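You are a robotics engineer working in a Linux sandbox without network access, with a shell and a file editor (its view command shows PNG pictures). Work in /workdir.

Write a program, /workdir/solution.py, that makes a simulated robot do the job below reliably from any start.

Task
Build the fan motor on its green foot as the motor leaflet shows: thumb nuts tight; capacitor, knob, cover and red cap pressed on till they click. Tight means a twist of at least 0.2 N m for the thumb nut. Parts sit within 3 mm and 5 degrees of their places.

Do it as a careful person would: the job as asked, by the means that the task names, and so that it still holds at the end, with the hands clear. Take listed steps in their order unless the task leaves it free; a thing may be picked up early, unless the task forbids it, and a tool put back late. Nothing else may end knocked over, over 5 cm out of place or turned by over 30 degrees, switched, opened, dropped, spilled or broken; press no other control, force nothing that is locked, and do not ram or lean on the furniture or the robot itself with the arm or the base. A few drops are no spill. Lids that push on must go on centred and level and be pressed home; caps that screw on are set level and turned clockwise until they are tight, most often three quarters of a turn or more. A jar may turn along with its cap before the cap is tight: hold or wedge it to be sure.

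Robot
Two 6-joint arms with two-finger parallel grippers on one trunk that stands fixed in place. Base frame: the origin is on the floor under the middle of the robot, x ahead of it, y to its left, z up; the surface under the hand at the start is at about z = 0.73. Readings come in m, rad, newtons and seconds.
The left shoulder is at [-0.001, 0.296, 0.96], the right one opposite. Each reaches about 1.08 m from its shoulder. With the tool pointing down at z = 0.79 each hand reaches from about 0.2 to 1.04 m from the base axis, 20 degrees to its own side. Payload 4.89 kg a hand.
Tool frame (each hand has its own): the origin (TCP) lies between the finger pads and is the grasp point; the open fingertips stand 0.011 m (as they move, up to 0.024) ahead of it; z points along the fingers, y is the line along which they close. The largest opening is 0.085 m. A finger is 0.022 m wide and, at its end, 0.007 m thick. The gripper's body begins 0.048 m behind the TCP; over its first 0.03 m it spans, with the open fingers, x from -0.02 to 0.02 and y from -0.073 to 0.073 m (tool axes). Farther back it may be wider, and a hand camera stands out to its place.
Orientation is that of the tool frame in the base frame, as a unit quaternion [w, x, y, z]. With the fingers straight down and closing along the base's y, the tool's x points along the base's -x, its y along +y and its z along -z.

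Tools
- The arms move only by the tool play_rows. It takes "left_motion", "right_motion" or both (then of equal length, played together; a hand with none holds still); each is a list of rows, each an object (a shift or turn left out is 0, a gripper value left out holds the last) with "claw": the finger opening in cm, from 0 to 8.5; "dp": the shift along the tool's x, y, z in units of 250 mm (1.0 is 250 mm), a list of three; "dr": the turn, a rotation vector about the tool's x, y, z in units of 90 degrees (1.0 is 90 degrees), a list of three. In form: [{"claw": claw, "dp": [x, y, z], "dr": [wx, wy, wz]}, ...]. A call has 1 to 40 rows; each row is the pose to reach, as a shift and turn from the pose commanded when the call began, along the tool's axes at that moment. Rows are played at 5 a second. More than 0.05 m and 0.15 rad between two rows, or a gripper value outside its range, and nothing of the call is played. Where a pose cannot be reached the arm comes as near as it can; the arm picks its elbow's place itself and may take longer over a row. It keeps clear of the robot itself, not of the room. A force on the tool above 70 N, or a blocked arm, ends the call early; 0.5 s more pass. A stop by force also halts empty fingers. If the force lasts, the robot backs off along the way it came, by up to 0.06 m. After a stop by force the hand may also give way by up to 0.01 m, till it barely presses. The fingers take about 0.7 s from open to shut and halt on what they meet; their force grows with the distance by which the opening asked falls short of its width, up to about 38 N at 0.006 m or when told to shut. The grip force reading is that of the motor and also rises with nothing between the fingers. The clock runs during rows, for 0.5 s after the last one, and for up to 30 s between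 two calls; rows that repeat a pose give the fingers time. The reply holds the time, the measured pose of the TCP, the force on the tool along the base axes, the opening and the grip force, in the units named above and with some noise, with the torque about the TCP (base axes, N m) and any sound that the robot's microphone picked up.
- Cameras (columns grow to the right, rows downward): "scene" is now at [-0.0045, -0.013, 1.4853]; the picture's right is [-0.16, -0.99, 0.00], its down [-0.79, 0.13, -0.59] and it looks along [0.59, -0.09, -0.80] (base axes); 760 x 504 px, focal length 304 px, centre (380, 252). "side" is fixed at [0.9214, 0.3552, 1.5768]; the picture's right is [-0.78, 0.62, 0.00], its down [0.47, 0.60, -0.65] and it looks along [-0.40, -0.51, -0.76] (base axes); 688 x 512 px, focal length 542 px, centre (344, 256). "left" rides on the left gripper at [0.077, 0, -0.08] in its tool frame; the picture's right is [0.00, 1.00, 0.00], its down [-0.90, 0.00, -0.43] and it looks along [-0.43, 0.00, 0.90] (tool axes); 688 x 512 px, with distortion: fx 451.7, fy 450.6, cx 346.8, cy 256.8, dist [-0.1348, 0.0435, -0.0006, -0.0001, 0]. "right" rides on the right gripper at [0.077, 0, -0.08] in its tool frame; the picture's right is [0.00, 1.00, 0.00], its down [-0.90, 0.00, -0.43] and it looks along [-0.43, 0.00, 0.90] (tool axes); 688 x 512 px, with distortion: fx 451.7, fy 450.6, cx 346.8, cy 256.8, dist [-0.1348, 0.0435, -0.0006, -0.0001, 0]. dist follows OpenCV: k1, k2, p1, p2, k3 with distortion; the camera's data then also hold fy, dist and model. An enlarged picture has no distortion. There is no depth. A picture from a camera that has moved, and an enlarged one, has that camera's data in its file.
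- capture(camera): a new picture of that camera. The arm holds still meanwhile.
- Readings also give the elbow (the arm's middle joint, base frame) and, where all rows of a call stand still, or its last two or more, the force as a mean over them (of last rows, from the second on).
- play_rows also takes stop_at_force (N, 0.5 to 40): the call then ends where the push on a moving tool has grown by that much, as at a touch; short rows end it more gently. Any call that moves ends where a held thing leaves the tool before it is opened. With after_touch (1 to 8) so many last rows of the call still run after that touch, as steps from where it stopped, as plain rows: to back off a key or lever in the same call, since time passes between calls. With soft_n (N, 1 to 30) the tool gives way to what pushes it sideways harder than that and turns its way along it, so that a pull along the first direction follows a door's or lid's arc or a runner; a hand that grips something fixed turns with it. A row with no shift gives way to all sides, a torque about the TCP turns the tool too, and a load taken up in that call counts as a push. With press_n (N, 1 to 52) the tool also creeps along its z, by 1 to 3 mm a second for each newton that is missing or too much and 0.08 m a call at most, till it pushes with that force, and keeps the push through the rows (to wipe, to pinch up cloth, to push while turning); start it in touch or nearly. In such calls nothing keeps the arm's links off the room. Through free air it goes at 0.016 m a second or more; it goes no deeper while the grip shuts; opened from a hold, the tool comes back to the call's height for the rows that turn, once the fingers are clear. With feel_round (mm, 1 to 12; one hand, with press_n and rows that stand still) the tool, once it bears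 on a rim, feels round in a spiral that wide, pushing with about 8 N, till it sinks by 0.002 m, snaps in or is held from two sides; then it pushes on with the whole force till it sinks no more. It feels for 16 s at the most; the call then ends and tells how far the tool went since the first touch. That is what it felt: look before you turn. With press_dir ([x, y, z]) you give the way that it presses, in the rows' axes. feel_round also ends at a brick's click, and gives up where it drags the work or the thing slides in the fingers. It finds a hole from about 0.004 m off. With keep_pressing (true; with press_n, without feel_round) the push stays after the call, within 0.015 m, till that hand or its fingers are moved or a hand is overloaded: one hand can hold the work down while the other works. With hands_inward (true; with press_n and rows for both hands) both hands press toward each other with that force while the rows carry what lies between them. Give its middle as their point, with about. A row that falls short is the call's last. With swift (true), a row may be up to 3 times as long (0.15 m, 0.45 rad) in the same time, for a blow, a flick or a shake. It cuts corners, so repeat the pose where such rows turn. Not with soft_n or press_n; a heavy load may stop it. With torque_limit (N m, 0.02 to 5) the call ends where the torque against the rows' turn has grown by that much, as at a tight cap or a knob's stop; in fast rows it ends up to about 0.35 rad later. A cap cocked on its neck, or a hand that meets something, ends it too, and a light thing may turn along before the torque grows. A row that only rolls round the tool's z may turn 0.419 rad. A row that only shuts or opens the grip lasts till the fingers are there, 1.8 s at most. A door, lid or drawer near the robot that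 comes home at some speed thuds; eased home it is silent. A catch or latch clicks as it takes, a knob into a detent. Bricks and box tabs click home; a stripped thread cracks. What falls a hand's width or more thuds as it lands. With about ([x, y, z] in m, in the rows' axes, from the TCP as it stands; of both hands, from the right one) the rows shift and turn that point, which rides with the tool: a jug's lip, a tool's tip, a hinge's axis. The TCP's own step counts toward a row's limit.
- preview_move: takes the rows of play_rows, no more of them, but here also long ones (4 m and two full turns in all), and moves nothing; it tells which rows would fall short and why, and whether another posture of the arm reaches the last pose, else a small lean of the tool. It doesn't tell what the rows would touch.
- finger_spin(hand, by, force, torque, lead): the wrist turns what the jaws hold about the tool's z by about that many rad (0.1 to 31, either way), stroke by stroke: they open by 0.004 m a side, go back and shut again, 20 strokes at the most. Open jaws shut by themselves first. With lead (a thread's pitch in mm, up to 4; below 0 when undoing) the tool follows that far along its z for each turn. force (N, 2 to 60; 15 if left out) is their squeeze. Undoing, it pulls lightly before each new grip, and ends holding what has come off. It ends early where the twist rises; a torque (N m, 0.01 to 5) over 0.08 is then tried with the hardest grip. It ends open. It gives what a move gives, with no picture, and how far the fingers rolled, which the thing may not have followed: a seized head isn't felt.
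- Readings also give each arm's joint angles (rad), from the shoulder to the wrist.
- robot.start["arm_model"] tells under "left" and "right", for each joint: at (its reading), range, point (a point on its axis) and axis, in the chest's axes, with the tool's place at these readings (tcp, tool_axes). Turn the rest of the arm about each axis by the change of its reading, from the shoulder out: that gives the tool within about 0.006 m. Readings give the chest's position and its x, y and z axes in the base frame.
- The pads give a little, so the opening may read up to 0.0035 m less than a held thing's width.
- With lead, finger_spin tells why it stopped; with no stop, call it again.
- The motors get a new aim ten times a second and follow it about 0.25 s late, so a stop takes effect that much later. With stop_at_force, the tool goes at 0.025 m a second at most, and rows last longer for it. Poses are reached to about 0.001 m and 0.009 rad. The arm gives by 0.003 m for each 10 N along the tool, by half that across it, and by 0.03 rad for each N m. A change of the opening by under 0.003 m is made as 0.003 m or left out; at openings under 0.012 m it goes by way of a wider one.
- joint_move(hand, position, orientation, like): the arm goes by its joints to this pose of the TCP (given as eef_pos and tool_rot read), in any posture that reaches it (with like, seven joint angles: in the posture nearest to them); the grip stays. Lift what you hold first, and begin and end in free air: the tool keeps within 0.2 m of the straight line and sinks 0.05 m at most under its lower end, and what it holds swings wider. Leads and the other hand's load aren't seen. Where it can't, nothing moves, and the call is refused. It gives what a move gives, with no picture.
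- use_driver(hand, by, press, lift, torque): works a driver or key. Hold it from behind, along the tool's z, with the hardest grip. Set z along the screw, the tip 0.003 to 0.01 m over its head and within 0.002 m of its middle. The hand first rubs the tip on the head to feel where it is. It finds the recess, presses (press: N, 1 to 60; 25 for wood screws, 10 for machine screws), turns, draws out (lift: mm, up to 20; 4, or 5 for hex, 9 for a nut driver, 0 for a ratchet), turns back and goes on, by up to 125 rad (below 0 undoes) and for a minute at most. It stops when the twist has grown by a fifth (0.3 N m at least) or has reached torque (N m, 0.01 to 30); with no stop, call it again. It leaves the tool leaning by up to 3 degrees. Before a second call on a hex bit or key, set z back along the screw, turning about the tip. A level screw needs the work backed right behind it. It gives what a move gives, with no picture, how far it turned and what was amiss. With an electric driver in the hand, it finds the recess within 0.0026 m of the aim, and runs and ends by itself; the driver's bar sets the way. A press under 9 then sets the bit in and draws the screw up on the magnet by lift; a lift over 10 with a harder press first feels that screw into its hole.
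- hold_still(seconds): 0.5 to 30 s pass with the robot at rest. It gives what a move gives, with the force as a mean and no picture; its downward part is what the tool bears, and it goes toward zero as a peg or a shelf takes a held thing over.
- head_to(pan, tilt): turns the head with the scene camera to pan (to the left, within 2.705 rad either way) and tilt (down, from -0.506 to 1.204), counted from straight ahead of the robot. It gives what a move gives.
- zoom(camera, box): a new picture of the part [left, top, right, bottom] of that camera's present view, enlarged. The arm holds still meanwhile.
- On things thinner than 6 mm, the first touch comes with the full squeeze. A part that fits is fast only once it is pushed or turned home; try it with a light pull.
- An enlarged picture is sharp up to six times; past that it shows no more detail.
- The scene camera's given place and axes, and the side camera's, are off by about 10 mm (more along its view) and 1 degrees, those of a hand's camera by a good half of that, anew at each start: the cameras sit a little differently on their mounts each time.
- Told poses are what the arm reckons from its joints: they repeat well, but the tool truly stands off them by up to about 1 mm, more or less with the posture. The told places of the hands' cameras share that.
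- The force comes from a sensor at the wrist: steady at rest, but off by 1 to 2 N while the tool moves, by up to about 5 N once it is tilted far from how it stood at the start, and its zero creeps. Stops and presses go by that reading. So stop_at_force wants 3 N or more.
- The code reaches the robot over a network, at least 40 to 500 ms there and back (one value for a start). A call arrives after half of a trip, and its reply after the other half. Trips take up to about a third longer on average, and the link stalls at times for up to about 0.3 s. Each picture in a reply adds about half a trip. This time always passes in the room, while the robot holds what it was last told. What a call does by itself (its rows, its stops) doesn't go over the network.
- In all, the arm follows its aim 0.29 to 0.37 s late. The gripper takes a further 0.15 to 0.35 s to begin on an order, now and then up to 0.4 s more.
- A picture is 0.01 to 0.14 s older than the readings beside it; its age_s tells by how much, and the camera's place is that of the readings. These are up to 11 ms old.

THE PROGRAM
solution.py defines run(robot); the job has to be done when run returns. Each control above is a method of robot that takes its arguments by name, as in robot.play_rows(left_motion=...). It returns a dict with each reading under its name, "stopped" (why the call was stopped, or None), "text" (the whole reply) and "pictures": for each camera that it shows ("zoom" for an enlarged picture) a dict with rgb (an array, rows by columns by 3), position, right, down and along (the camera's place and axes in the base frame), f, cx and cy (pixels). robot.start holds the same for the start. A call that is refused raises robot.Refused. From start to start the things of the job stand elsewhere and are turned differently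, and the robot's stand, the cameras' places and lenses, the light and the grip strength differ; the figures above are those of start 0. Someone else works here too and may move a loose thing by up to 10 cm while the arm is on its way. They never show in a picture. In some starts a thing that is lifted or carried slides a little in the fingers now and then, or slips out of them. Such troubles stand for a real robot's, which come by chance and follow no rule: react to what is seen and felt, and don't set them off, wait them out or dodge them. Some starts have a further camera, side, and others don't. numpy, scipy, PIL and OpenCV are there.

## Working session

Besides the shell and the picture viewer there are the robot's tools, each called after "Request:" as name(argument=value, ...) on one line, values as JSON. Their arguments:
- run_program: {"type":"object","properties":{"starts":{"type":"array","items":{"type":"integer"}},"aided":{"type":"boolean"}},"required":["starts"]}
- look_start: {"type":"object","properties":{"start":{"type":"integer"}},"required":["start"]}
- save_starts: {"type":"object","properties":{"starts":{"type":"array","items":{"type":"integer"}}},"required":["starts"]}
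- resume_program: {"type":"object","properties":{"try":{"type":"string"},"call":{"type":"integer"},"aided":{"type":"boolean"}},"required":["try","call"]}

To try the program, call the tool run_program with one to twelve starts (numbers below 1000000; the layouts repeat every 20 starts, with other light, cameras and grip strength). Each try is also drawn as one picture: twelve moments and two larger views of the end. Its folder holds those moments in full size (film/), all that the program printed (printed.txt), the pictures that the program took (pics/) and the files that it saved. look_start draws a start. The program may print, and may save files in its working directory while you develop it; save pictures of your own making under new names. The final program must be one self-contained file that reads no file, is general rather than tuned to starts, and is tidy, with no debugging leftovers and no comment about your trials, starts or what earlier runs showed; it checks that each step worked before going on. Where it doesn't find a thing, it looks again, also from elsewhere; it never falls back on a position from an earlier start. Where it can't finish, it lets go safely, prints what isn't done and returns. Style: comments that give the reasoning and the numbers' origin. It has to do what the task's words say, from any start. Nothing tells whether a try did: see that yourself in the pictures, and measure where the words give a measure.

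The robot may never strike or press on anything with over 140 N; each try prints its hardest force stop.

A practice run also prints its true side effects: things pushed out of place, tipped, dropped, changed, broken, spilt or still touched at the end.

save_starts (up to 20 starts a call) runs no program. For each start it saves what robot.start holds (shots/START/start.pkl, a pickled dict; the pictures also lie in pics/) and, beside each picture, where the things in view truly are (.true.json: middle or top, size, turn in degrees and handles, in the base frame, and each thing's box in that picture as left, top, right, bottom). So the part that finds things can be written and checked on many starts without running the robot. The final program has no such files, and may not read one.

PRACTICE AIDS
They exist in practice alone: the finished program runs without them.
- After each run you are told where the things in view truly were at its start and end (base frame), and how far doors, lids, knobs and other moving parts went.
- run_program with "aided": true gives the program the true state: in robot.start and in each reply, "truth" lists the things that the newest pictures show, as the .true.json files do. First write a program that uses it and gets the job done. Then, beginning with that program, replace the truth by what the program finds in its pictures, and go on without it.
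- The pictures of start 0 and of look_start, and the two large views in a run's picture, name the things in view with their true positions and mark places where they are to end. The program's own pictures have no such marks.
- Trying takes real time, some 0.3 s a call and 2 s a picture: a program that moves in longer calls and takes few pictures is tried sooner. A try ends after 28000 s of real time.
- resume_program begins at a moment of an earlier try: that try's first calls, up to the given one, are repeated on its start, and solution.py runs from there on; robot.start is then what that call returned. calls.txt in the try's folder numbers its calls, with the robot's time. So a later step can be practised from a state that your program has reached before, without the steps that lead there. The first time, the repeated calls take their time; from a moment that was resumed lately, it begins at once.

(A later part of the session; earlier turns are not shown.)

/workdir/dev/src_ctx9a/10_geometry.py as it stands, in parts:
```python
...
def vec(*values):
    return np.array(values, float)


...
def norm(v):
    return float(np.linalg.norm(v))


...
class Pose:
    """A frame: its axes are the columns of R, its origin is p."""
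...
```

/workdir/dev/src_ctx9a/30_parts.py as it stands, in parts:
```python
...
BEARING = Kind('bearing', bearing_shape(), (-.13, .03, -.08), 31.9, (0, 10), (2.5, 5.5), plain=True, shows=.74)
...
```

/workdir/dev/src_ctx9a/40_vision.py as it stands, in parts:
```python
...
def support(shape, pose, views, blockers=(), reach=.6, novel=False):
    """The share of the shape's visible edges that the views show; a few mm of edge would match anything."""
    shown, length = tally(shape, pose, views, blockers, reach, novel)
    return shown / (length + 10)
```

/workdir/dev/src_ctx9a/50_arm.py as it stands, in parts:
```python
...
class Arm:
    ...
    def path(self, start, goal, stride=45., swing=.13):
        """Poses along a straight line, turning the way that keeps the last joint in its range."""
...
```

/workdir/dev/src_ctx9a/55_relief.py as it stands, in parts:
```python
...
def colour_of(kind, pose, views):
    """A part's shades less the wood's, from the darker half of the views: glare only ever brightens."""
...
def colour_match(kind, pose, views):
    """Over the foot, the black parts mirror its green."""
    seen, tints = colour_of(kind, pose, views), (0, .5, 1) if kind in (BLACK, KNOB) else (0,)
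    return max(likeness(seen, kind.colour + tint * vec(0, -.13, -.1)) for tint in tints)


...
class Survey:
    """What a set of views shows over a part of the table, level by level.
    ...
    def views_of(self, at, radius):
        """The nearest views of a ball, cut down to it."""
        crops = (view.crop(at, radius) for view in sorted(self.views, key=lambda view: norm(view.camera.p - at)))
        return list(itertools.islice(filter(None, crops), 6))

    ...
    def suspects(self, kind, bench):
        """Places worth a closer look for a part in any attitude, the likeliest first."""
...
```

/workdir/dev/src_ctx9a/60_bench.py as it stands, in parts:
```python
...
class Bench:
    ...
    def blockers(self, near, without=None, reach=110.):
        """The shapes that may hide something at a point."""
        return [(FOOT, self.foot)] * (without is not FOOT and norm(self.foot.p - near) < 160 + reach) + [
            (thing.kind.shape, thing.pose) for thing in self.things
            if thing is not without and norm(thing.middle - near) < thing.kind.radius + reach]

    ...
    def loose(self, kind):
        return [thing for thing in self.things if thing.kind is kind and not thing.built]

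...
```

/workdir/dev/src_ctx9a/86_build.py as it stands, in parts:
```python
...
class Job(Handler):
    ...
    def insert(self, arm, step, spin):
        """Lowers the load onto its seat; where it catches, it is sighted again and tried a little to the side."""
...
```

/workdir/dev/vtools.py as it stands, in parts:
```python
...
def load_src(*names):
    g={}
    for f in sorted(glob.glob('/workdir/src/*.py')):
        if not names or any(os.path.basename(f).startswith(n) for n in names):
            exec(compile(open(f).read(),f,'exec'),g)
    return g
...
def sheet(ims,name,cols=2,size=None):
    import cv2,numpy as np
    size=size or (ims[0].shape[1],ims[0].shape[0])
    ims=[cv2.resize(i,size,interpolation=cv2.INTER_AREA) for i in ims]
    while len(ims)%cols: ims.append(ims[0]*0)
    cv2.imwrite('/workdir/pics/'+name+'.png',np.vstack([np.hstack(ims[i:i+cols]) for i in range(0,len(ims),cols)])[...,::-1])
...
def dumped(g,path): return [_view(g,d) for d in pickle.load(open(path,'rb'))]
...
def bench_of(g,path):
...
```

```bash
cd /workdir; cat src/55_relief*; python - <<'E'
import sys;sys.path.insert(0,'dev')
from vtools import *
G=load_src();V=dumped(G,'runs/028_start48/views/4_round.pkl');sheet([v.rgb for v in V],'t',2)
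E
```

```text
# ---------------------------------------------------------------------------------------------
# Maps of the table, made from many pictures
# ---------------------------------------------------------------------------------------------

class Grid:
    """Square cells over a part of the table; maps on it are indexed [y, x]."""

    def __init__(self, low, high, cell):
        self.low, self.cell = np.array(low[:2], float), cell
        self.size = tuple(int(n) for n in np.ceil((np.array(high[:2]) - self.low) / cell) + 1)

    def places(self, x, y, z):
        return np.column_stack([self.low + self.cell * np.column_stack([x, y]), z + 0. * np.ravel(x)])

    def homography(self, view, z):
        """From cells on the level z to the view's pixels."""
        lens = np.array([[view.f, 0, view.centre[0]], [0, view.f, view.centre[1]], [0, 0, 1]])
        return lens @ view.camera.R.T @ np.column_stack([X * self.cell, Y * self.cell, vec(*self.low, z) - view.camera.p])

    def warp(self, image, homography):
        return cv2.warpPerspective(image, homography, self.size, flags=cv2.INTER_LINEAR | cv2.WARP_INVERSE_MAP)


def find_rectangle(grid, image, sides, bands):
    """(score, pose) of the rectangle on the table that fits a map best.

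    The score is a weighted sum of the map's means over bands: (from, to, weight), counted outward from the outline.
    """
    n, best = math.ceil((norm(sides) / 2 + 30) / grid.cell), (0., None)
    offsets = np.stack(np.meshgrid(*[np.arange(-n, n + 1) * grid.cell] * 2), -1)
    for yaw in turns(144)[:72] - PI / 2:
        beyond = np.max(abs(offsets @ rot(Z * yaw)[:2, :2]) - vec(*sides) / 2, -1)
        masks = [((beyond > inner) & (beyond < outer), weight) for inner, outer, weight in bands]
        score = cv2.filter2D(image, -1, sum(weight * mask / mask.sum() for mask, weight in masks))
        y, x = np.unravel_index(score.argmax(), score.shape)
        best = max(best, (score[y, x], upright(grid.places(x, y, TABLE)[0], yaw)), key=first)
    return best


def find_foot(views):
    """The place of the green plate's middle and its turn, which may be off by half a turn; or None."""
    grid = Grid((150, -500), (1000, 500), 4.)
    green, seen = 0., 1e-3
    for view in views:
        r, g, b = cv2.split(cv2.GaussianBlur(view.rgb.astype(np.float32), (0, 0), 1.))
        # The table's wood is redder than green under any light; the fan is bluer.
        homography, free = grid.homography(view, TABLE + PLATE), view.free()
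        green = green + grid.warp(free * ((g > 1.08 * r + 2) & (g > b)), homography)
        seen = seen + grid.warp(free, homography)
    # A green wall is as green outside the plate's outline as inside it.
    score, pose = find_rectangle(grid, green / seen, (110, 200), ((-99, 0, 1), (4, 24, -1.5)))
    return pose if score > .45 else None


def find_board(points, views):
    """The pose of the wooden board, from the points on edges at its height; or None."""
    grid = Grid((150, -800), (1000, 500), 4.)
    x, y = ((points[abs(points[:, 2] - TABLE - BOARD_SIZE[2]) < 4, :2] - grid.low) / grid.cell + .5).T
    edges = np.float32(np.histogram2d(y, x, grid.size[::-1], [(0, n) for n in grid.size[::-1]])[0] > 0)
    score, pose = find_rectangle(grid, edges, BOARD_SIZE[:2], ((-3, 6, 1), (12, 24, -1)))
    if score < .3:
        return None
    pose = fit(BOARD, pose, views, stiffness((5, 5, .01), (1e-4, 1e-4, .05)), (6, 4, 3, 2, 1.5, 1), every=2)
    for view in views:
        view.shed()
    return pose


def shades(rgb):
    """Brightness and two hues on a log scale, on which an edge is as strong in shadow as in light."""
    return np.log(rgb.astype(np.float32) + 12) @ np.float32([[.33, .7, .35], [.34, -.7, .35], [.33, 0, -.7]])


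def colours_at(view, points):
    pixels = view.project(points)[0]
    u, v = np.round(pixels[view.inside(pixels)]).astype(int).T
    return shades(view.rgb[v, u])


def colour_of(kind, pose, views):
    """A part's shades less the wood's, from the darker half of the views: glare only ever brightens."""
    skin, colours = kind.skin[::1 + len(kind.skin) // 200], []
    for view in views:
        seen = colours_at(view, pose(skin[~kind.shape.hides(skin, pose.inv()(view.camera.p), .3)]))
        if len(seen) > 10:
            colours.append(seen.mean(0) - view.arm.wood)
    return np.mean(sorted(colours, key=lambda c: c[0])[:(len(colours) + 1) // 2], 0) if colours else vec(9, 9, 9)


def likeness(seen, due):
    """Near 1 where two colours are alike, near 0 where they aren't. Glare may take half of a hue away."""
    grey = vec(0, -.06, -.14)
    seen, due = seen - grey, due - grey
    due[1:] *= np.clip(seen[1:] @ due[1:] / (due[1:] @ due[1:] + 1e-6), .5, 1.1)
    off = (seen - due) / (vec(.4, .06, .09) + vec(0, .2, .2) * abs(due))
    return 1 / (1 + (off @ off) ** 2 / 6)


def colour_match(kind, pose, views):
    """Over the foot, the black parts mirror its green."""
    seen, tints = colour_of(kind, pose, views), (0, .5, 1) if kind in (BLACK, KNOB) else (0,)
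    return max(likeness(seen, kind.colour + tint * vec(0, -.13, -.1)) for tint in tints)


def merit_of(kind, pose, views, blockers, reach=1.):
    """About 1 where the views show the part at this pose, under 0.5 where they don't."""
    return support(kind.shape, pose, views, blockers, reach, True) / kind.shows * colour_match(kind, pose, views)


def evidence(kind, pose, views, blockers):
    """Weighs poses of a part against each other: missing edges count against one, as a quarter match by chance."""
    shown, length = tally(kind.shape, pose, views, blockers, .8, True)
    return shown - .25 * length


def standing(kind, shift, rise, turn, tilt=.005):
    """The belief that a part stands level, and is round or turned by about that much."""
    return stiffness((shift, shift, rise), (tilt, tilt, turn if kind.period else 1e-4))


def settle(kind, pose, views, blockers, reaches):
    """(merit, pose) of the best fit near a pose. A tilt must fit clearly better than none to be believed."""
    starts = [(pose, stiffness(4., .25), .9)]
    if pose.tilt > .5 and not kind.plain:
        starts.append((pose @ kind.flip, stiffness(4., .25), .9))
    if pose.tilt < .5:
        starts.append((pose.turned(shortest_turn(pose.axis, Z), pose(kind.middle)), standing(kind, 5., 1.5, .2), 1.))
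    found = []
    for start, prior, odds in starts:
        fitted = fit(kind.shape, start, views, prior, reaches, blockers, pivot=kind.middle, every=2)
        found.append((odds * evidence(kind, fitted, views, blockers), fitted))
    pose = max(found, key=first)[1]
    return merit_of(kind, pose, views, blockers), pose


def first_reaches(kind):
    """The search's attitudes lie farther apart at a large part's rim, so its fit must begin coarser."""
    return (8, 6, 5) * (kind.radius > 35)


# How a part may lie: as such parts are laid out, any way on flat ground, or leaning on something.
USUAL, FLAT, LEANING = range(3)


def attitudes(kind, how, step):
    """Rotations for a search, about step mm apart at the part's rim."""
    def fine(angle, apart):
        return np.linspace(0, angle, max(1, round(angle * kind.radius / apart)), endpoint=False)

    def tilted(tilt, spins, apart):
        yaws = fine(PI if kind.plain and tilt == PI / 2 else 2 * PI, apart / math.sin(tilt) ** .5)
        return [rot(Z * yaw) @ rot(Y * tilt) @ rot(Z * spin) for spin in spins for yaw in yaws]

    level = [rot(Z * yaw) for yaw in fine(kind.period, step)]
    if how == USUAL:
        return level + tilted(PI / 2, [0], step) * (kind in LONG)
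    step *= 1.4 if kind.radius < 35 else 1.8 if kind is ROTOR else 4.
    if how == FLAT:
        over = [R @ rot(Y * PI) for R in level if not kind.plain]
        return level + over + tilted(PI / 2, {0, kind.period / 2}, .6 * step)
    tilts = np.append(fine(PI / 2, step)[1:], PI / 2)
    tilts = tilts if kind.plain else np.concatenate([tilts, PI - tilts[:-1]])
    return [R for tilt in tilts for R in tilted(tilt, fine(kind.period, 1.5 * step), step)]


class Survey:
    """What a set of views shows over a part of the table, level by level.

    An edge that lies on a level falls on the same cells of it in all views. agreement tells how
    alike the views' colour slopes are in each cell; lines, on the fine levels, how much each
    cell looks like an edge that faces each of four directions, 22.5 degrees apart.
    """

    def __init__(self, views, low, high, top=0., step=2., known=()):
        """The levels lie step apart within the box from low to high, and farther apart from there up to top.

        The edges of the known things are left out.
        """
        self.views, self.step, self.grid = views, step, Grid(low, high, step)
        self.fine = np.arange(max(low[2], TABLE) - 3 * step, high[2], step)
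        self.levels = np.append(self.fine, np.arange(self.fine[-1] + 3.5, top, 3.5))
        shape = self.grid.size[::-1]
        self.agreement = np.zeros((len(self.levels), *shape), np.uint8)
        self.lines = np.zeros((4, len(self.fine), *shape), np.int8)
        sources = []
        for view in views:
            pixel = view.f * self.step / (view.camera.p[2] - TABLE)
            image = shades(cv2.GaussianBlur(view.rgb, (0, 0), .4 * pixel)) * 64 + (-150, 128, 128)
            free = cv2.erode(view.free().astype(np.uint8), np.ones((9, 9)), borderValue=0)
            for u, v in np.round(view.edges_of(known)).astype(int):
                cv2.circle(free, (u, v), round(1.5 * pixel), 0, -1)
            sources.append((view, np.uint8(np.clip(image, 0, 255)), free))
        for k, z in enumerate(self.levels):
            slopes, (own, count, cos, sin) = np.zeros((6, *shape), np.float32), np.zeros((4, *shape), np.float32)
            for view, image, free in sources:
                homography = self.grid.homography(view, z)
                seen = self.grid.warp(free, homography)
                x, y, w, h = cv2.boundingRect(seen)
                if min(w, h) < 3 or z > view.camera.p[2] - 60:
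                    continue
                box = np.s_[..., y:y + h, x:x + w]
                flat = cv2.warpPerspective(image, homography @ [[1, 0, x], [0, 1, y], [0, 0, 1]], (w, h), None,
                                           cv2.INTER_LINEAR | cv2.WARP_INVERSE_MAP, cv2.BORDER_REPLICATE)
                g = np.array([cv2.Sobel(c, cv2.CV_32F, *d) for d in ((1, 0), (0, 1)) for c in cv2.split(flat)])
                # A step of 7 % in brightness counts half; the wood's grain is fainter.
                g *= seen[box] / np.sqrt(np.einsum('cyx,cyx->yx', g, g) + np.float32(18 ** 2))
                xx, yy = np.einsum('cyx,cyx->yx', g[:3], g[:3]), np.einsum('cyx,cyx->yx', g[3:], g[3:])
                slopes[box] += g
                own[box] += xx + yy
                count[box] += seen[box]
                if k < len(self.fine):
                    cos[box] += xx - yy
                    sin[box] += 2 * np.einsum('cyx,cyx->yx', g[:3], g[3:])
            pairs = (np.einsum('cyx,cyx->yx', slopes, slopes) - own) / (count * (count - 1) + 3)
            self.agreement[k] = np.clip(255 * cv2.GaussianBlur(pairs, (0, 0), 1.), 0, 255)
            if k < len(self.fine):
                self.lines[:, k] = [100 * (cos * math.cos(a) + sin * math.sin(a)) / (count + .7) for a in turns(8)[:4]]

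    def relief(self):
        """Points on the edges of all that stands on the table."""
        found = []
        for view in self.views:
            image = shades(cv2.GaussianBlur(view.rgb, (0, 0), 1.))
            gx, gy = (np.int16(cv2.Sobel(image, cv2.CV_32F, *d) * 125) for d in ((1, 0), (0, 1)))
            v, u = np.nonzero(cv2.Canny(gx, gy, 12, 25, L2gradient=True) * view.free())
            rays = np.column_stack([(np.column_stack([u, v]) - view.centre) / view.f, 1 + 0 * u])[::2] @ view.camera.R.T
            rays = rays[rays[:, 2] < -.3]
            rays = rays / rays[:, 2:]
            scores = np.zeros((len(self.levels), len(rays)), np.float32)
            for k, z in enumerate(self.levels):
                cells = (view.camera.p + rays * (z - view.camera.p[2]))[:, :2] - self.grid.low
                scores[k] = cv2.remap(self.agreement[k], np.float32(cells[None] / self.step), None, cv2.INTER_LINEAR)[0]
            # Each edge pixel takes the level on which the views agree best, if no other comes near.
            z, best = self.levels[scores.argmax(0)], scores.max(0)
            rival = np.where(abs(self.levels[:, None] - z) > 14, scores, 0).max(0)
            keep = (best > 65) & (rival < .8 * best)
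            found.append(view.camera.p + rays[keep] * (z[keep] - view.camera.p[2])[:, None])
        # A point counts where three views have one.
        votes = 0
        points = np.vstack(found)
        for own in found:
            votes = votes + (cKDTree(own).query(points, distance_upper_bound=4.)[0] < 4)
        return points[(votes >= 3) & (points[:, 2] > TABLE + 5)]

    def places_like(self, kind, rotations, rests):
        """Poses whose edges the maps show, the best first: each place's best rotation and each rotation's best place.

        rests is the range of levels, counted from the lowest, on which the part's underside may lie.
        """
        margin = math.ceil(kind.radius / self.step) + 1
        height, width = np.array(self.lines.shape[2:]) - 2 * margin
        best, which, lift = np.zeros((3, height, width), np.int16)
        poses, found = [], set()
        for R in rotations:
            pose = Pose(R=R).shifted(-R @ kind.middle)
            pose = pose.shifted(-Z * kind.bottom(pose))
            eye = pose.inv()(Z * 1e4)
            points, tangents, weights = kind.shape.outline(eye)
            tangents = tangents @ R.T
            length = np.cumsum(weights * ~kind.shape.hides(points, eye, .3) * np.hypot(*tangents.T[:2]))
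            chosen = np.searchsorted(length, (np.arange(64) + .5) / 64 * length[-1])
            cells = np.round(pose(points[chosen]) / self.step).astype(int) + (margin, margin, 3)
            facing = np.round(np.arctan2(tangents[chosen, 0], -tangents[chosen, 1]) * 8 / PI).astype(int) % 8
            score = np.zeros((len(rests), height, width), np.int16)
            for (x, y, z), k in zip(cells, facing):
                layers = self.lines[k % 4, z + rests.start:z + rests.stop:rests.step, y:y + height, x:x + width]
                (np.add if k < 4 else np.subtract)(score[:len(layers)], layers, out=score[:len(layers)])
            z, y, x = np.unravel_index(score.argmax(), score.shape)
            found.add((score[z, y, x], len(poses), z, y, x))
            for z, layer in enumerate(score):
                better = layer > best
                best[better], which[better], lift[better] = layer[better], len(poses), z
            poses.append(pose)
        for y, x in np.argwhere((best == cv2.dilate(best, np.ones((9, 9)))) & (best > 0)):
            found.add((best[y, x], which[y, x], lift[y, x], y, x))
        return [poses[i].shifted(self.grid.places(x + margin, y + margin, self.fine[3] + rests[z] * self.step)[0])
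                for _, i, z, y, x in sorted(found, reverse=True)[:1500]]

    def views_of(self, at, radius):
        """The nearest views of a ball, cut down to it."""
        crops = (view.crop(at, radius) for view in sorted(self.views, key=lambda view: norm(view.camera.p - at)))
        return list(itertools.islice(filter(None, crops), 6))

    def hints(self, kind, rotations, rests, bench, each):
        """Poses worth a fit, with their views: free on the bench, of the right colour, and unlike each other.

        each is how many attitudes are given for one place.
        """
        given = []
        for pose in self.places_like(kind, rotations, rests):
            middle = pose(kind.middle)
            near = [other for at, other in given if norm(at - middle) < min(.6 * kind.radius, 12)]
            if len(near) < each and all(kind.turn_between(pose, other) > .4 for other in near):
                given.append((middle, pose))
                views = [] if bench.taken(kind, pose, .35) else self.views_of(middle, kind.radius + 8)
                if views and colour_match(kind, pose, views) > .15:
                    yield pose, views

    def candidates(self, kind, how, bench, count):
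        """(merit, pose) of the likeliest places of a kind; the best first."""
        # The board is 10 mm high; a part that has fallen may lie on anything.
        rests = range(0, 6, 5) if how == USUAL else range(0, len(self.fine) - 15, 2)
        hints = self.hints(kind, attitudes(kind, how, 2.5 * self.step), rests, bench, 1 + (how != USUAL))
        reaches = first_reaches(kind) * (how != USUAL) + (4, 3, 2, 1.5, 1, 1, .7)
        found = [settle(kind, pose, views, bench.blockers(pose(kind.middle)), reaches)
                 for pose, views in itertools.islice(hints, count)]
        return sorted(found, key=first, reverse=True)

    def suspects(self, kind, bench):
        """Places worth a closer look for a part in any attitude, the likeliest first."""
        found, places, scale, apart = [], [], vec(.4, .06, .09), 6 + .5 * kind.radius
        shares = (USUAL, 8), (FLAT, 20), (LEANING, 40)
        for merit, pose in (fitted for how, count in shares for fitted in self.candidates(kind, how, bench, count)):
            at, height = pose(kind.middle), kind.bottom(pose) - TABLE
            # Shadows and the board's edges make shapes of bare wood.
            colour = colour_of(kind, pose, self.views_of(at, kind.radius + 8))
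            to_wood, to_part = norm(colour / scale), norm((colour - kind.colour) / scale)
            # Less likely are places high up and away from the motor, and those that were searched before.
            doubts = int(height > 14 and norm((at - bench.foot.p)[:2]) > 130)
            doubts += sum(other is kind and norm(at - place) < apart for other, place in bench.searched)
            if merit > .25 and height > -6 and not bench.taken(kind, pose):
                found.append((merit * to_wood / (to_wood + to_part) * .6 ** doubts, at))
        for _, at in sorted(found, key=first, reverse=True):
            if all(norm(at - other) > apart for other in places):
                places.append(at)
        self.found = sorted(found, key=first, reverse=True)  # DEV
        return places

    def best_fit(self, kind, bench):
        """(merit, pose) of the place and attitude that account for most edges; the fits race in two rounds."""
        blockers, poses = bench.blockers(vec(*self.grid.low, TABLE), reach=250.), []
        for how, count, each in ((USUAL, 8, 2), (FLAT, 12, 5), (LEANING, 45, 38)):
            hints = self.hints(kind, attitudes(kind, how, 2.5 * self.step), range(len(self.fine)), bench, each)
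            poses += [pose for pose, _ in itertools.islice(hints, count)]

        def weight(pose):
            if kind.bottom(pose) < TABLE - 2.5 or bench.taken(kind, pose):
                return -math.inf
            return evidence(kind, pose, self.views, blockers) * colour_match(kind, pose, self.views)

        prior, reaches = stiffness(4., .25), first_reaches(kind) + (3, 2, 2, 1.5, 1)
        poses = [fit(kind.shape, pose, self.views, prior, reaches, blockers, pivot=kind.middle, every=2)
                 for pose in poses]
        found = [settle(kind, pose, self.views, blockers, (2, 1.5, 1, .7, .5, .5))
                 for pose in sorted(poses, key=weight, reverse=True)[:6]]
        self.found = [(weight(pose), merit, pose) for merit, pose in found]  # DEV
        merit, pose = max(found, key=lambda fitted: weight(fitted[1]), default=(0., None))
        # The smallest part gives 30 mm in each view, chance matches up to 7.
        return (merit, pose) if pose and weight(pose) > 10 * len(self.views) else (0., None)
```

View /workdir/pics/t.png

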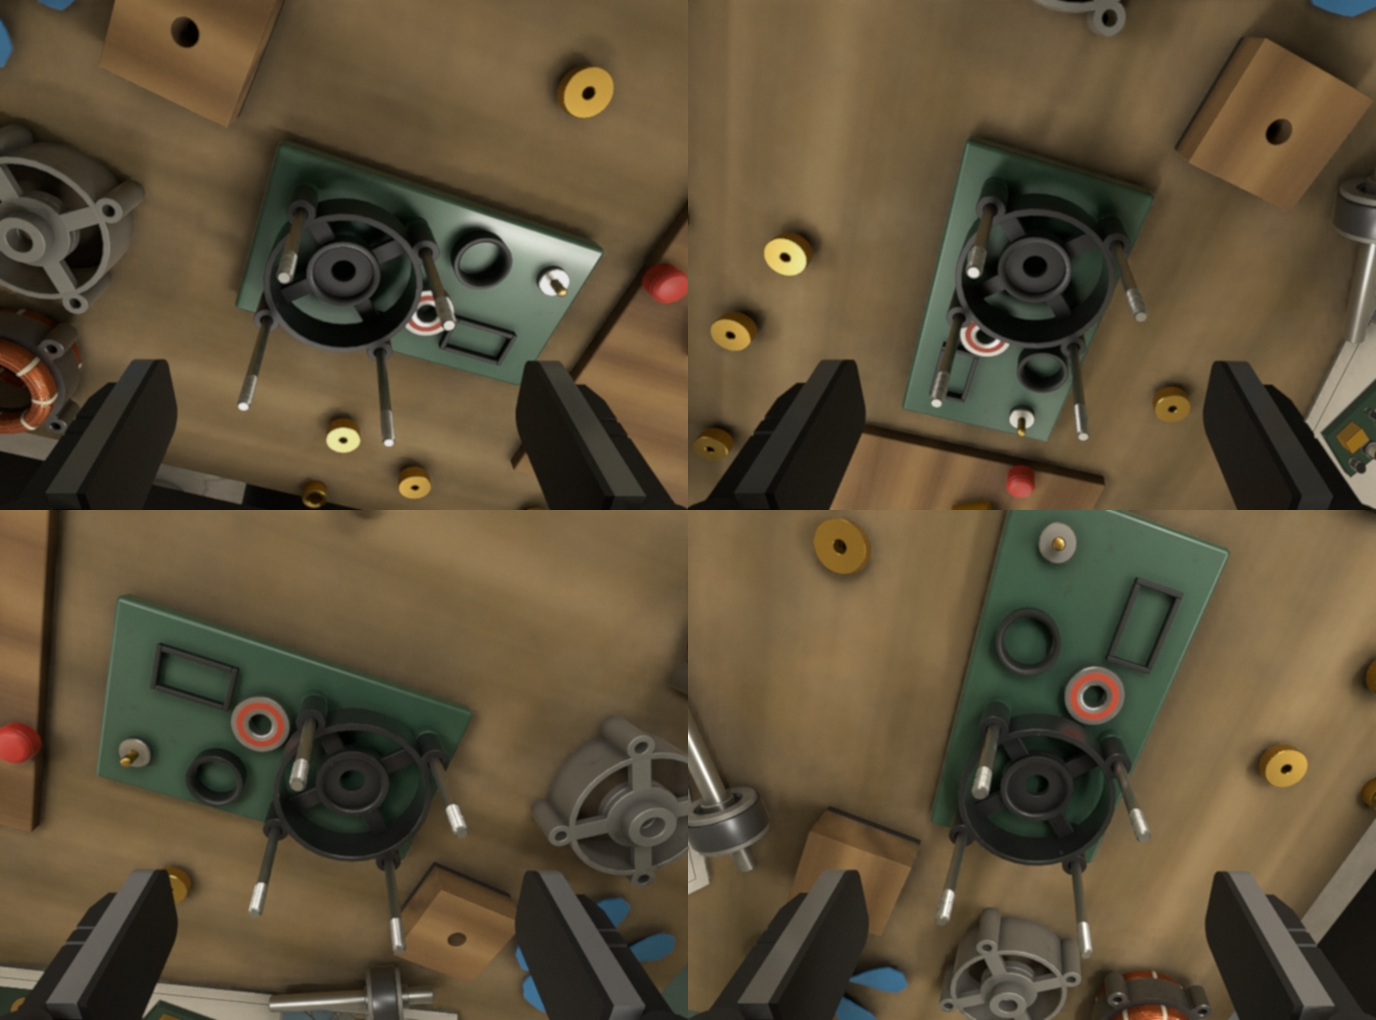

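```bash
cd /workdir; cat src/40_vision*; cat > dev/t45.py <<'E'
import sys;sys.path.insert(0,'dev')
from t21 import *
b=bench_of(G,'runs/028_start48/state_1.pkl');V=dumped(G,'runs/028_start48/views/4_round.pkl')
b.things.remove(min(b.loose(BEARING),key=lambda t:norm(t.middle-(355,-152,745))))
P=Pose((396.05,32.15,745.9));at=vec(411,88,740);reach=125+BEARING.radius
S=Survey(V,at-reach,at+reach,known=b.blockers(at,reach=2*reach))
vs=S.views_of(P(BEARING.middle),BEARING.radius+8);bl=b.blockers(P.p)
print([colour_of(BEARING,P,[v]) for v in vs],BEARING.colour,colour_match(BEARING,P,vs),support(BEARING.shape,P,vs,bl,1,True))
print(S.suspects(BEARING,b)[:5],[round(m,2) for m,_ in S.found[:5]])
E
python dev/t45.py
```

```text
# ---------------------------------------------------------------------------------------------
# Pictures, and fitting shapes to them
# ---------------------------------------------------------------------------------------------

class View:
    """An undistorted picture, its camera's frame (right, down, along) and what stands in the way."""

    def __init__(self, rgb, camera, f, centre, blockers=(), arm=None):
        self.rgb, self.camera, self.f, self.centre = rgb, camera, f, np.array(centre, float)
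        self.blockers, self.arm = list(blockers), arm
        self.size = vec(rgb.shape[1], rgb.shape[0])
        self._slopes, self._clear, self._known = {}, {}, {}

    def crop(self, at, radius):
        """The part of the view round a ball, or None if the ball's middle is out of view."""
        pixel, depth = self.project(at)
        if depth < 30 or not self.inside(pixel):
            return None
        half = 1.3 * radius * self.f / depth + 8
        (left, top), (right, bottom) = np.maximum(pixel - half, 0).astype(int), (pixel + half).astype(int)
        part = View(self.rgb[top:bottom, left:right], self.camera, self.f, self.centre - (left, top),
                    self.blockers, self.arm)
        part.clear = self.clear
        return part

    def project(self, points):
        """Pixels and depths of points."""
        local = self.camera.inv()(points)
        depth = np.maximum(local[..., 2], 1)
        return local[..., :2] / depth[..., None] * self.f + self.centre, depth

    def ray(self, pixel):
        return self.camera.R @ vec(*(np.asarray(pixel) - self.centre) / self.f, 1)

    def locate(self, pixel, z):
        ray = self.ray(pixel)
        return self.camera.p + ray * (z - self.camera.p[2]) / ray[2]

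    def inside(self, pixels, margin=3):
        return np.all((pixels > margin) & (pixels < self.size - 1 - margin), -1)

    def free(self):
        """1 where the picture shows the room, 0 where it shows the fingers."""
        mask = np.ones(self.rgb.shape[:2], np.float32)
        corners = vec(*itertools.product((-1, 1), repeat=3))
        for shape, pose in self.blockers:
            for frame, half in shape.boxes:
                pixels = np.clip(self.project(pose(frame(corners * (half + 2))))[0], -9999, 9999)
                cv2.fillConvexPoly(mask, cv2.convexHull(pixels.astype(np.int32)), 0)
        return mask

    def gradients(self, level):
        """Colour slopes, across and down, of the picture halved level times."""
        image = self.rgb.astype(np.float32)
        for _ in range(level):
            image = cv2.pyrDown(image)
        image = cv2.GaussianBlur(image, (0, 0), .8 if level == 0 else .5)
        return [cv2.Sobel(image, cv2.CV_32F, *d, scale=1 / 8) for d in ((1, 0), (0, 1))]

    def clear(self, level):
        """The slope of an edge that just stands clear of the picture's grain."""
        if level not in self._clear:
            gx, gy = (g[::3, ::3] for g in self.gradients(level))
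            self._clear[level] = np.float32(1.5 + 2 * np.median(np.sqrt(np.sum(gx ** 2 + gy ** 2, 2))))
        return self._clear[level]

    def slopes(self, level):
        """In 256ths of the clear slope; whole numbers take half the memory."""
        if level not in self._slopes:
            self._slopes[level] = [np.int16(g * (256 / self.clear(level))) for g in self.gradients(level)]
        return self._slopes[level]

    def shed(self):
        self._slopes.clear()

    def edges(self, shape, pose, blockers=(), every=1):
        """The visible edge points of a shape: places, pixels, normals in the picture, depths, weights."""
        eye = pose.inv()(self.camera.p)
        points, tangents, weights = shape.outline(eye, every)
        keep = ~shape.hides(points, eye, .3)
        points, tangents, weights = pose(points[keep]), tangents[keep] @ pose.R.T, weights[keep]
        pixels, depth = self.project(points)
        step = self.project(points + .1 * tangents)[0] - pixels
        # An edge that runs toward the camera shows only part of its length.
        weights = weights * np.minimum(np.linalg.norm(step, axis=1) * depth / self.f / .1, 1)
        keep = self.inside(pixels) & (depth > 20)
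        for other, where in [*self.blockers, *blockers]:
            if where is not pose:
                back = where.inv()
                keep[keep] = ~other.hides(back(points[keep]), back(self.camera.p), -.2)
        normals = unit(step[:, ::-1] * [1, -1])
        return points[keep], pixels[keep], normals[keep], depth[keep], weights[keep]

    def edges_of(self, things):
        """The pixels of the edges that these things have in the picture."""
        return np.vstack([np.zeros((0, 2))] + [self.edges(shape, pose, things)[1] for shape, pose in things])

    def unexplained(self, points, things):
        """Which points lie over 1.2 mm beside all edges of these things."""
        key = tuple(things)
        if key not in self._known:
            self._known = {key: cKDTree(self.edges_of(things))}
        pixels, depth = self.project(points)
        return self._known[key].query(pixels)[0] > 1.2 * self.f / depth

    def response(self, level, pixels, normals):
        """At pixels (n, k, 2): the colour slope across edges, and how much it looks like such an edge."""
        at = (pixels / 2 ** level).astype(np.float32)
        gx, gy = (cv2.remap(g, at, None, cv2.INTER_LINEAR) / np.float32(256) for g in self.slopes(level))
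        nx, ny = normals.astype(np.float32).T[:, :, None, None]
        across = np.einsum('nkc,nkc->nk', *[gx * nx + gy * ny] * 2)
        total = np.einsum('nkc,nkc->nk', gx, gx) + np.einsum('nkc,nkc->nk', gy, gy) + 1e-6
        return np.sqrt(across), across / (across + 1) * (across / total) ** 4

    def match(self, shape, pose, reach, blockers=(), every=1):
        """Looks up to reach mm to both sides of each edge point for the edge in the picture.

        Gives the points, the directions in space in which they should move, how far, the
        weights of the points and the quality of what was found (0 to 1).
        """
        points, pixels, normals, depth, weights = self.edges(shape, pose, blockers, every)
        if len(points) < 4:
            return None
        span = max(reach * self.f / np.median(depth), 2.)
        level = int(np.clip(math.log2(span / 3.5), 0, 4))
        offsets = np.linspace(-1.15, 1.15, 21) * span
        slope, quality = self.response(level, pixels[:, None] + offsets[:, None] * normals[:, None], normals)
        peak = (slope[:, 1:-1] >= slope[:, :-2]) & (slope[:, 1:-1] > slope[:, 2:])
        merit = peak * (quality * slope ** .4 * np.exp(-1.5 * (offsets / span) ** 2))[:, 1:-1]
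        row, best = np.arange(len(points)), merit.argmax(1) + 1
        left, middle, right = slope[row, best - 1], slope[row, best], slope[row, best + 1]
        between = np.clip((left - right) / 2 / np.minimum(left - 2 * middle + right, -1e-6), -.5, .5)
        miss = (offsets[best] + between * (offsets[1] - offsets[0])) * depth / self.f
        slant = np.sum(normals * (pixels - self.centre), 1) / self.f
        directions = np.column_stack([normals, -slant]) @ self.camera.R.T
        return points, directions, miss, weights, quality[row, best] * peak[row, best - 1]


def stiffness(shift, turn, frame=None):
    """The weight of a belief about a pose, from its spreads along and about the frame's axes."""
    R = np.eye(3) if frame is None else frame
    weight = np.zeros((6, 6))
    for block, spread in ((slice(0, 3), shift), (slice(3, 6), turn)):
        weight[block, block] = R @ np.diag(np.ones(3) / np.square(spread)) @ R.T
    return weight


# Edges stand about 0.15 mm off the model (facets, light on roundings), alike over some 8 mm.
EDGE_WEIGHT = 1 / (8 * .15 ** 2)


def robust_solve(J, miss, weight, reach, prior, pull):
    """Least squares for J @ step = miss that ignores stray edges; prior ties step to pull."""
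    step = np.zeros(J.shape[1])
    for width in (1., .6, .4, .3):
        w = weight / (1 + ((miss - J @ step) / max(width * reach, .15)) ** 2) ** 2
        # A coarse stage knows less than a fine one.
        w = w * EDGE_WEIGHT / max(1., reach) ** 2
        step = np.linalg.solve((J.T * w) @ J + prior, (J.T * w) @ miss + prior @ pull)
    return step


def fit(shape, pose, views, prior, reaches, blockers=(), anchor=None, pivot=(0, 0, 0), every=1):
    """Moves the pose till the shape's edges lie on those of the views.

    prior (see stiffness) ties the shape's point pivot and its axes to the pose anchor.
    """
    anchor = anchor or pose
    for reach in reaches:
        found = [m for m in (v.match(shape, pose, reach, blockers, every) for v in views) if m]
        if not found:
            break
        points, directions, miss, weights, quality = (np.concatenate(c) for c in zip(*found))
        centre = pose(pivot)
        J = np.hstack([directions, np.cross(points - centre, directions)])
        pull = np.concatenate([anchor(pivot) - centre, rotvec(anchor.R @ pose.R.T)])
        step = robust_solve(J, miss, weights * quality, reach, prior, pull)
        pose = pose.turned(step[3:], centre).shifted(step[:3])
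    return pose


def tally(shape, pose, views, blockers, reach, novel=False):
    """How many mm of the shape's edges the views show where the pose puts them, and how many they should.

    novel leaves out the edges that the blockers would account for as well.
    """
    shown, length = 0., 0.
    for view in views:
        found = view.match(shape, pose, reach, blockers)
        if found:
            points, _, miss, weights, quality = found
            weights = weights * view.unexplained(points, blockers) if novel else weights
            tolerance = max(.7 * reach, 1.2 * norm(pose.p - view.camera.p) / view.f)
            shown += np.sum(weights * quality * np.exp(-(miss / tolerance) ** 2))
            length += np.sum(weights)
    return shown, length


def support(shape, pose, views, blockers=(), reach=.6, novel=False):
    """The share of the shape's visible edges that the views show; a few mm of edge would match anything."""
    shown, length = tally(shape, pose, views, blockers, reach, novel)
    return shown / (length + 10)
[array([-0.2, -0.1, -0.1], dtype=float32), array([-0.2, -0. , -0.1], dtype=float32), array([-0.5, -0.1, -0.2], dtype=float32), array([-0.7, -0.1, -0.2], dtype=float32)] [-0.1  0.  -0.1] 0.3205546262182234 0.48471178890748023
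[array([390.9,  34.8, 767.9])] [np.float64(0.17)]
```

```bash
cd /workdir; cat dev/ed.py; grep -n "colour_match\|colour_of" src/*.py dev/t2[0-9].py dev/t3[0-9].py dev/t4[0-9].py | cut -c1-170; cat src/20_shape.py | sed -n 95,170p
```

```text
def sub(path,a,b,count=1):
    path='/workdir/src/'+[f for f in __import__('os').listdir('/workdir/src') if f.startswith(path)][0] if path[0].isdigit() else path
    s=open(path).read(); assert a in s,(path,a); open(path,'w').write(s.replace(a,b,count))
def between(path,a,b,new):
    path='/workdir/src/'+[f for f in __import__('os').listdir('/workdir/src') if f.startswith(path)][0] if path[0].isdigit() else path
    s=open(path).read(); i=s.index(a); j=s.index(b,i+1) if b else len(s); open(path,'w').write(s[:i]+new+s[j:])
src/55_relief.py:80:def colour_of(kind, pose, views):
src/55_relief.py:99:def colour_match(kind, pose, views):
src/55_relief.py:101:    seen, tints = colour_of(kind, pose, views), (0, .5, 1) if kind in (BLACK, KNOB) else (0,)
src/55_relief.py:107:    return support(kind.shape, pose, views, blockers, reach, True) / kind.shows * colour_match(kind, pose, views)
src/55_relief.py:296:                if views and colour_match(kind, pose, views) > .15:
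src/55_relief.py:316:            colour = colour_of(kind, pose, self.views_of(at, kind.radius + 8))
src/55_relief.py:339:            return evidence(kind, pose, self.views, blockers) * colour_match(kind, pose, self.views)
src/82_job.py:25:        log(f'hover: merit {merit:.2f} colour {colour_match(kind, seen, views):.2f} flip', [round(evidence(kind, pose, views, blockers)) for pose in fits
dev/t24.py:13:print(m,support(k.shape,P,V,bl,1.),k.shows,colour_of(k,P,V),k.colour,[ (support(k.shape,P,[v],bl,1.),colour_of(k,P,[v])) for v in V], V[0].arm.wood)
dev/t25.py:9:    R[k.name].append([*(colour_of(k,P,[v])-k.colour),colour_match(k,P,[v])])
dev/t36.py:17:    for e,i,p,q in sorted(out,key=first,reverse=True)[:6]: print(round(e),i,p(k.middle),round(math.degrees(p.tilt)),q(k.middle),round(math.degrees(q.tilt)),
dev/t38.py:10:for m,P in sv.candidates(k,True,b,50)[:5]: print('odd',round(m,2),P(k.middle),round(math.degrees(P.tilt)),round(colour_match(k,P,sv.views_of(P(k.middle),k.r
dev/t45.py:8:print([colour_of(BEARING,P,[v]) for v in vs],BEARING.colour,colour_match(BEARING,P,vs),support(BEARING.shape,P,vs,bl,1,True))

    def distances(self, points):
        """How far each of the points is from the shape; below 0 inside."""
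        outside = [abs((points - frame.p) @ frame.R) - half for frame, half in self.boxes]
        for x, y, bore, r, z0, z1 in self.tubes:
            radius = np.hypot(points[:, 0] - x, points[:, 1] - y)
            outside.append(np.column_stack([np.maximum(radius - r, bore - radius) if bore else radius - r,
                                            abs(points[:, 2] - (z0 + z1) / 2) - (z1 - z0) / 2]))
        return np.min([np.linalg.norm(np.maximum(d, 0), axis=1) + np.minimum(d.max(1), 0) for d in outside], 0)

    def outline(self, eye, every=1):
        """Points, tangents and weights of the edges that face an eye given in the shape's frame."""
        e = self.edges[::every]
        sight = unit(eye - e[:, :3])
        a, b = np.sum(e[:, 6:9] * sight, 1), np.sum(e[:, 9:12] * sight, 1)
        crease = np.minimum(a, b) > 0
        normal = unit(np.where(crease[:, None], e[:, 6:9] + e[:, 9:12],
                               abs(b)[:, None] * e[:, 6:9] + abs(a)[:, None] * e[:, 9:12]))
        # Between two lit faces a rounding shows anywhere on its width, or not at all.
        weight = e[:, 13] * np.where(crease, 1 / (1 + (e[:, 12] / .5) ** 2), 1)
        keep = (np.maximum(a, b) > .05) & ~(crease & (e[:, 12] > 1.3))
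        points, tangents = [(e[:, :3] + e[:, 12:13] * normal)[keep]], [e[keep, 3:6]]
        weights = [weight[keep]]
        w = self.walls[::every]
        toward = (eye - w[:, :3]) * [1, 1, 0]
        cosine = w[:, 3:4] / np.maximum(np.linalg.norm(toward, axis=1, keepdims=True), 1e-9)
        keep = cosine[:, 0] < .9
        w, toward, cosine = w[keep], unit(toward[keep]), cosine[keep]
        for side in (-1, 1):
            normal = toward * cosine + side * np.cross(Z, toward) * np.sqrt(1 - cosine ** 2)
            points.append(w[:, :3] + w[:, 3:4] * normal)
            tangents.append(np.tile(Z, (len(w), 1)))
            weights.append(w[:, 4])
        return np.vstack(points), np.vstack(tangents), np.concatenate(weights) * every

    def hides(self, points, eye, shrink):
        """Which points the shape, made smaller all round by shrink, hides from the eye."""
        ray = eye - points + 1e-9
        hidden = np.zeros(len(points), bool)
        if len(self.tubes):
            cx, cy, bore, r, z0, z1 = self.tubes.T[:, :, None]
            px, py = points[:, 0] - cx, points[:, 1] - cy
            a = ray[:, 0] ** 2 + ray[:, 1] ** 2
            b, c = px * ray[:, 0] + py * ray[:, 1], px ** 2 + py ** 2
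            root = np.sqrt(np.maximum(b * b - a * (c - (r - shrink) ** 2), 0))
            low, high = (z0 + shrink - points[:, 2]) / ray[:, 2], (z1 - shrink - points[:, 2]) / ray[:, 2]
            t0 = np.maximum(np.maximum((-b - root) / a, np.minimum(low, high)), 0)
            t1 = np.minimum(np.minimum((-b + root) / a, np.maximum(low, high)), 1)
            widest = np.maximum(a * t0 ** 2 + 2 * b * t0, a * t1 ** 2 + 2 * b * t1) + c
            hidden |= np.any((t1 > t0) & (widest > np.where(bore > 0, (bore + shrink) ** 2, -1)), 0)
        for frame, half in self.boxes:
            p, d = (points - frame.p) @ frame.R, ray @ frame.R + 1e-9
            low, high = (shrink - half - p) / d, (half - shrink - p) / d
            hidden |= (np.minimum(np.maximum(low, high).min(1), 1)
                       > np.maximum(np.minimum(low, high).max(1), 0))
        return hidden


class Assembly:
    """Shapes at poses in one frame, which move and are seen as one shape."""

    def __init__(self, parts):
        self.parts = parts

    def outline(self, eye, every=1):
        found = []
        for shape, pose in self.parts:
            points, tangents, weights = shape.outline(pose.inv()(eye), every)
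            found.append((pose(points), tangents @ pose.R.T, weights))
        return [np.concatenate(column) for column in zip(*found)]

    def hides(self, points, eye, shrink):
        hidden = np.zeros(len(points), bool)
        for shape, pose in self.parts:
            hidden[~hidden] = shape.hides(pose.inv()(points[~hidden]), pose.inv()(eye), shrink)
        return hidden
```

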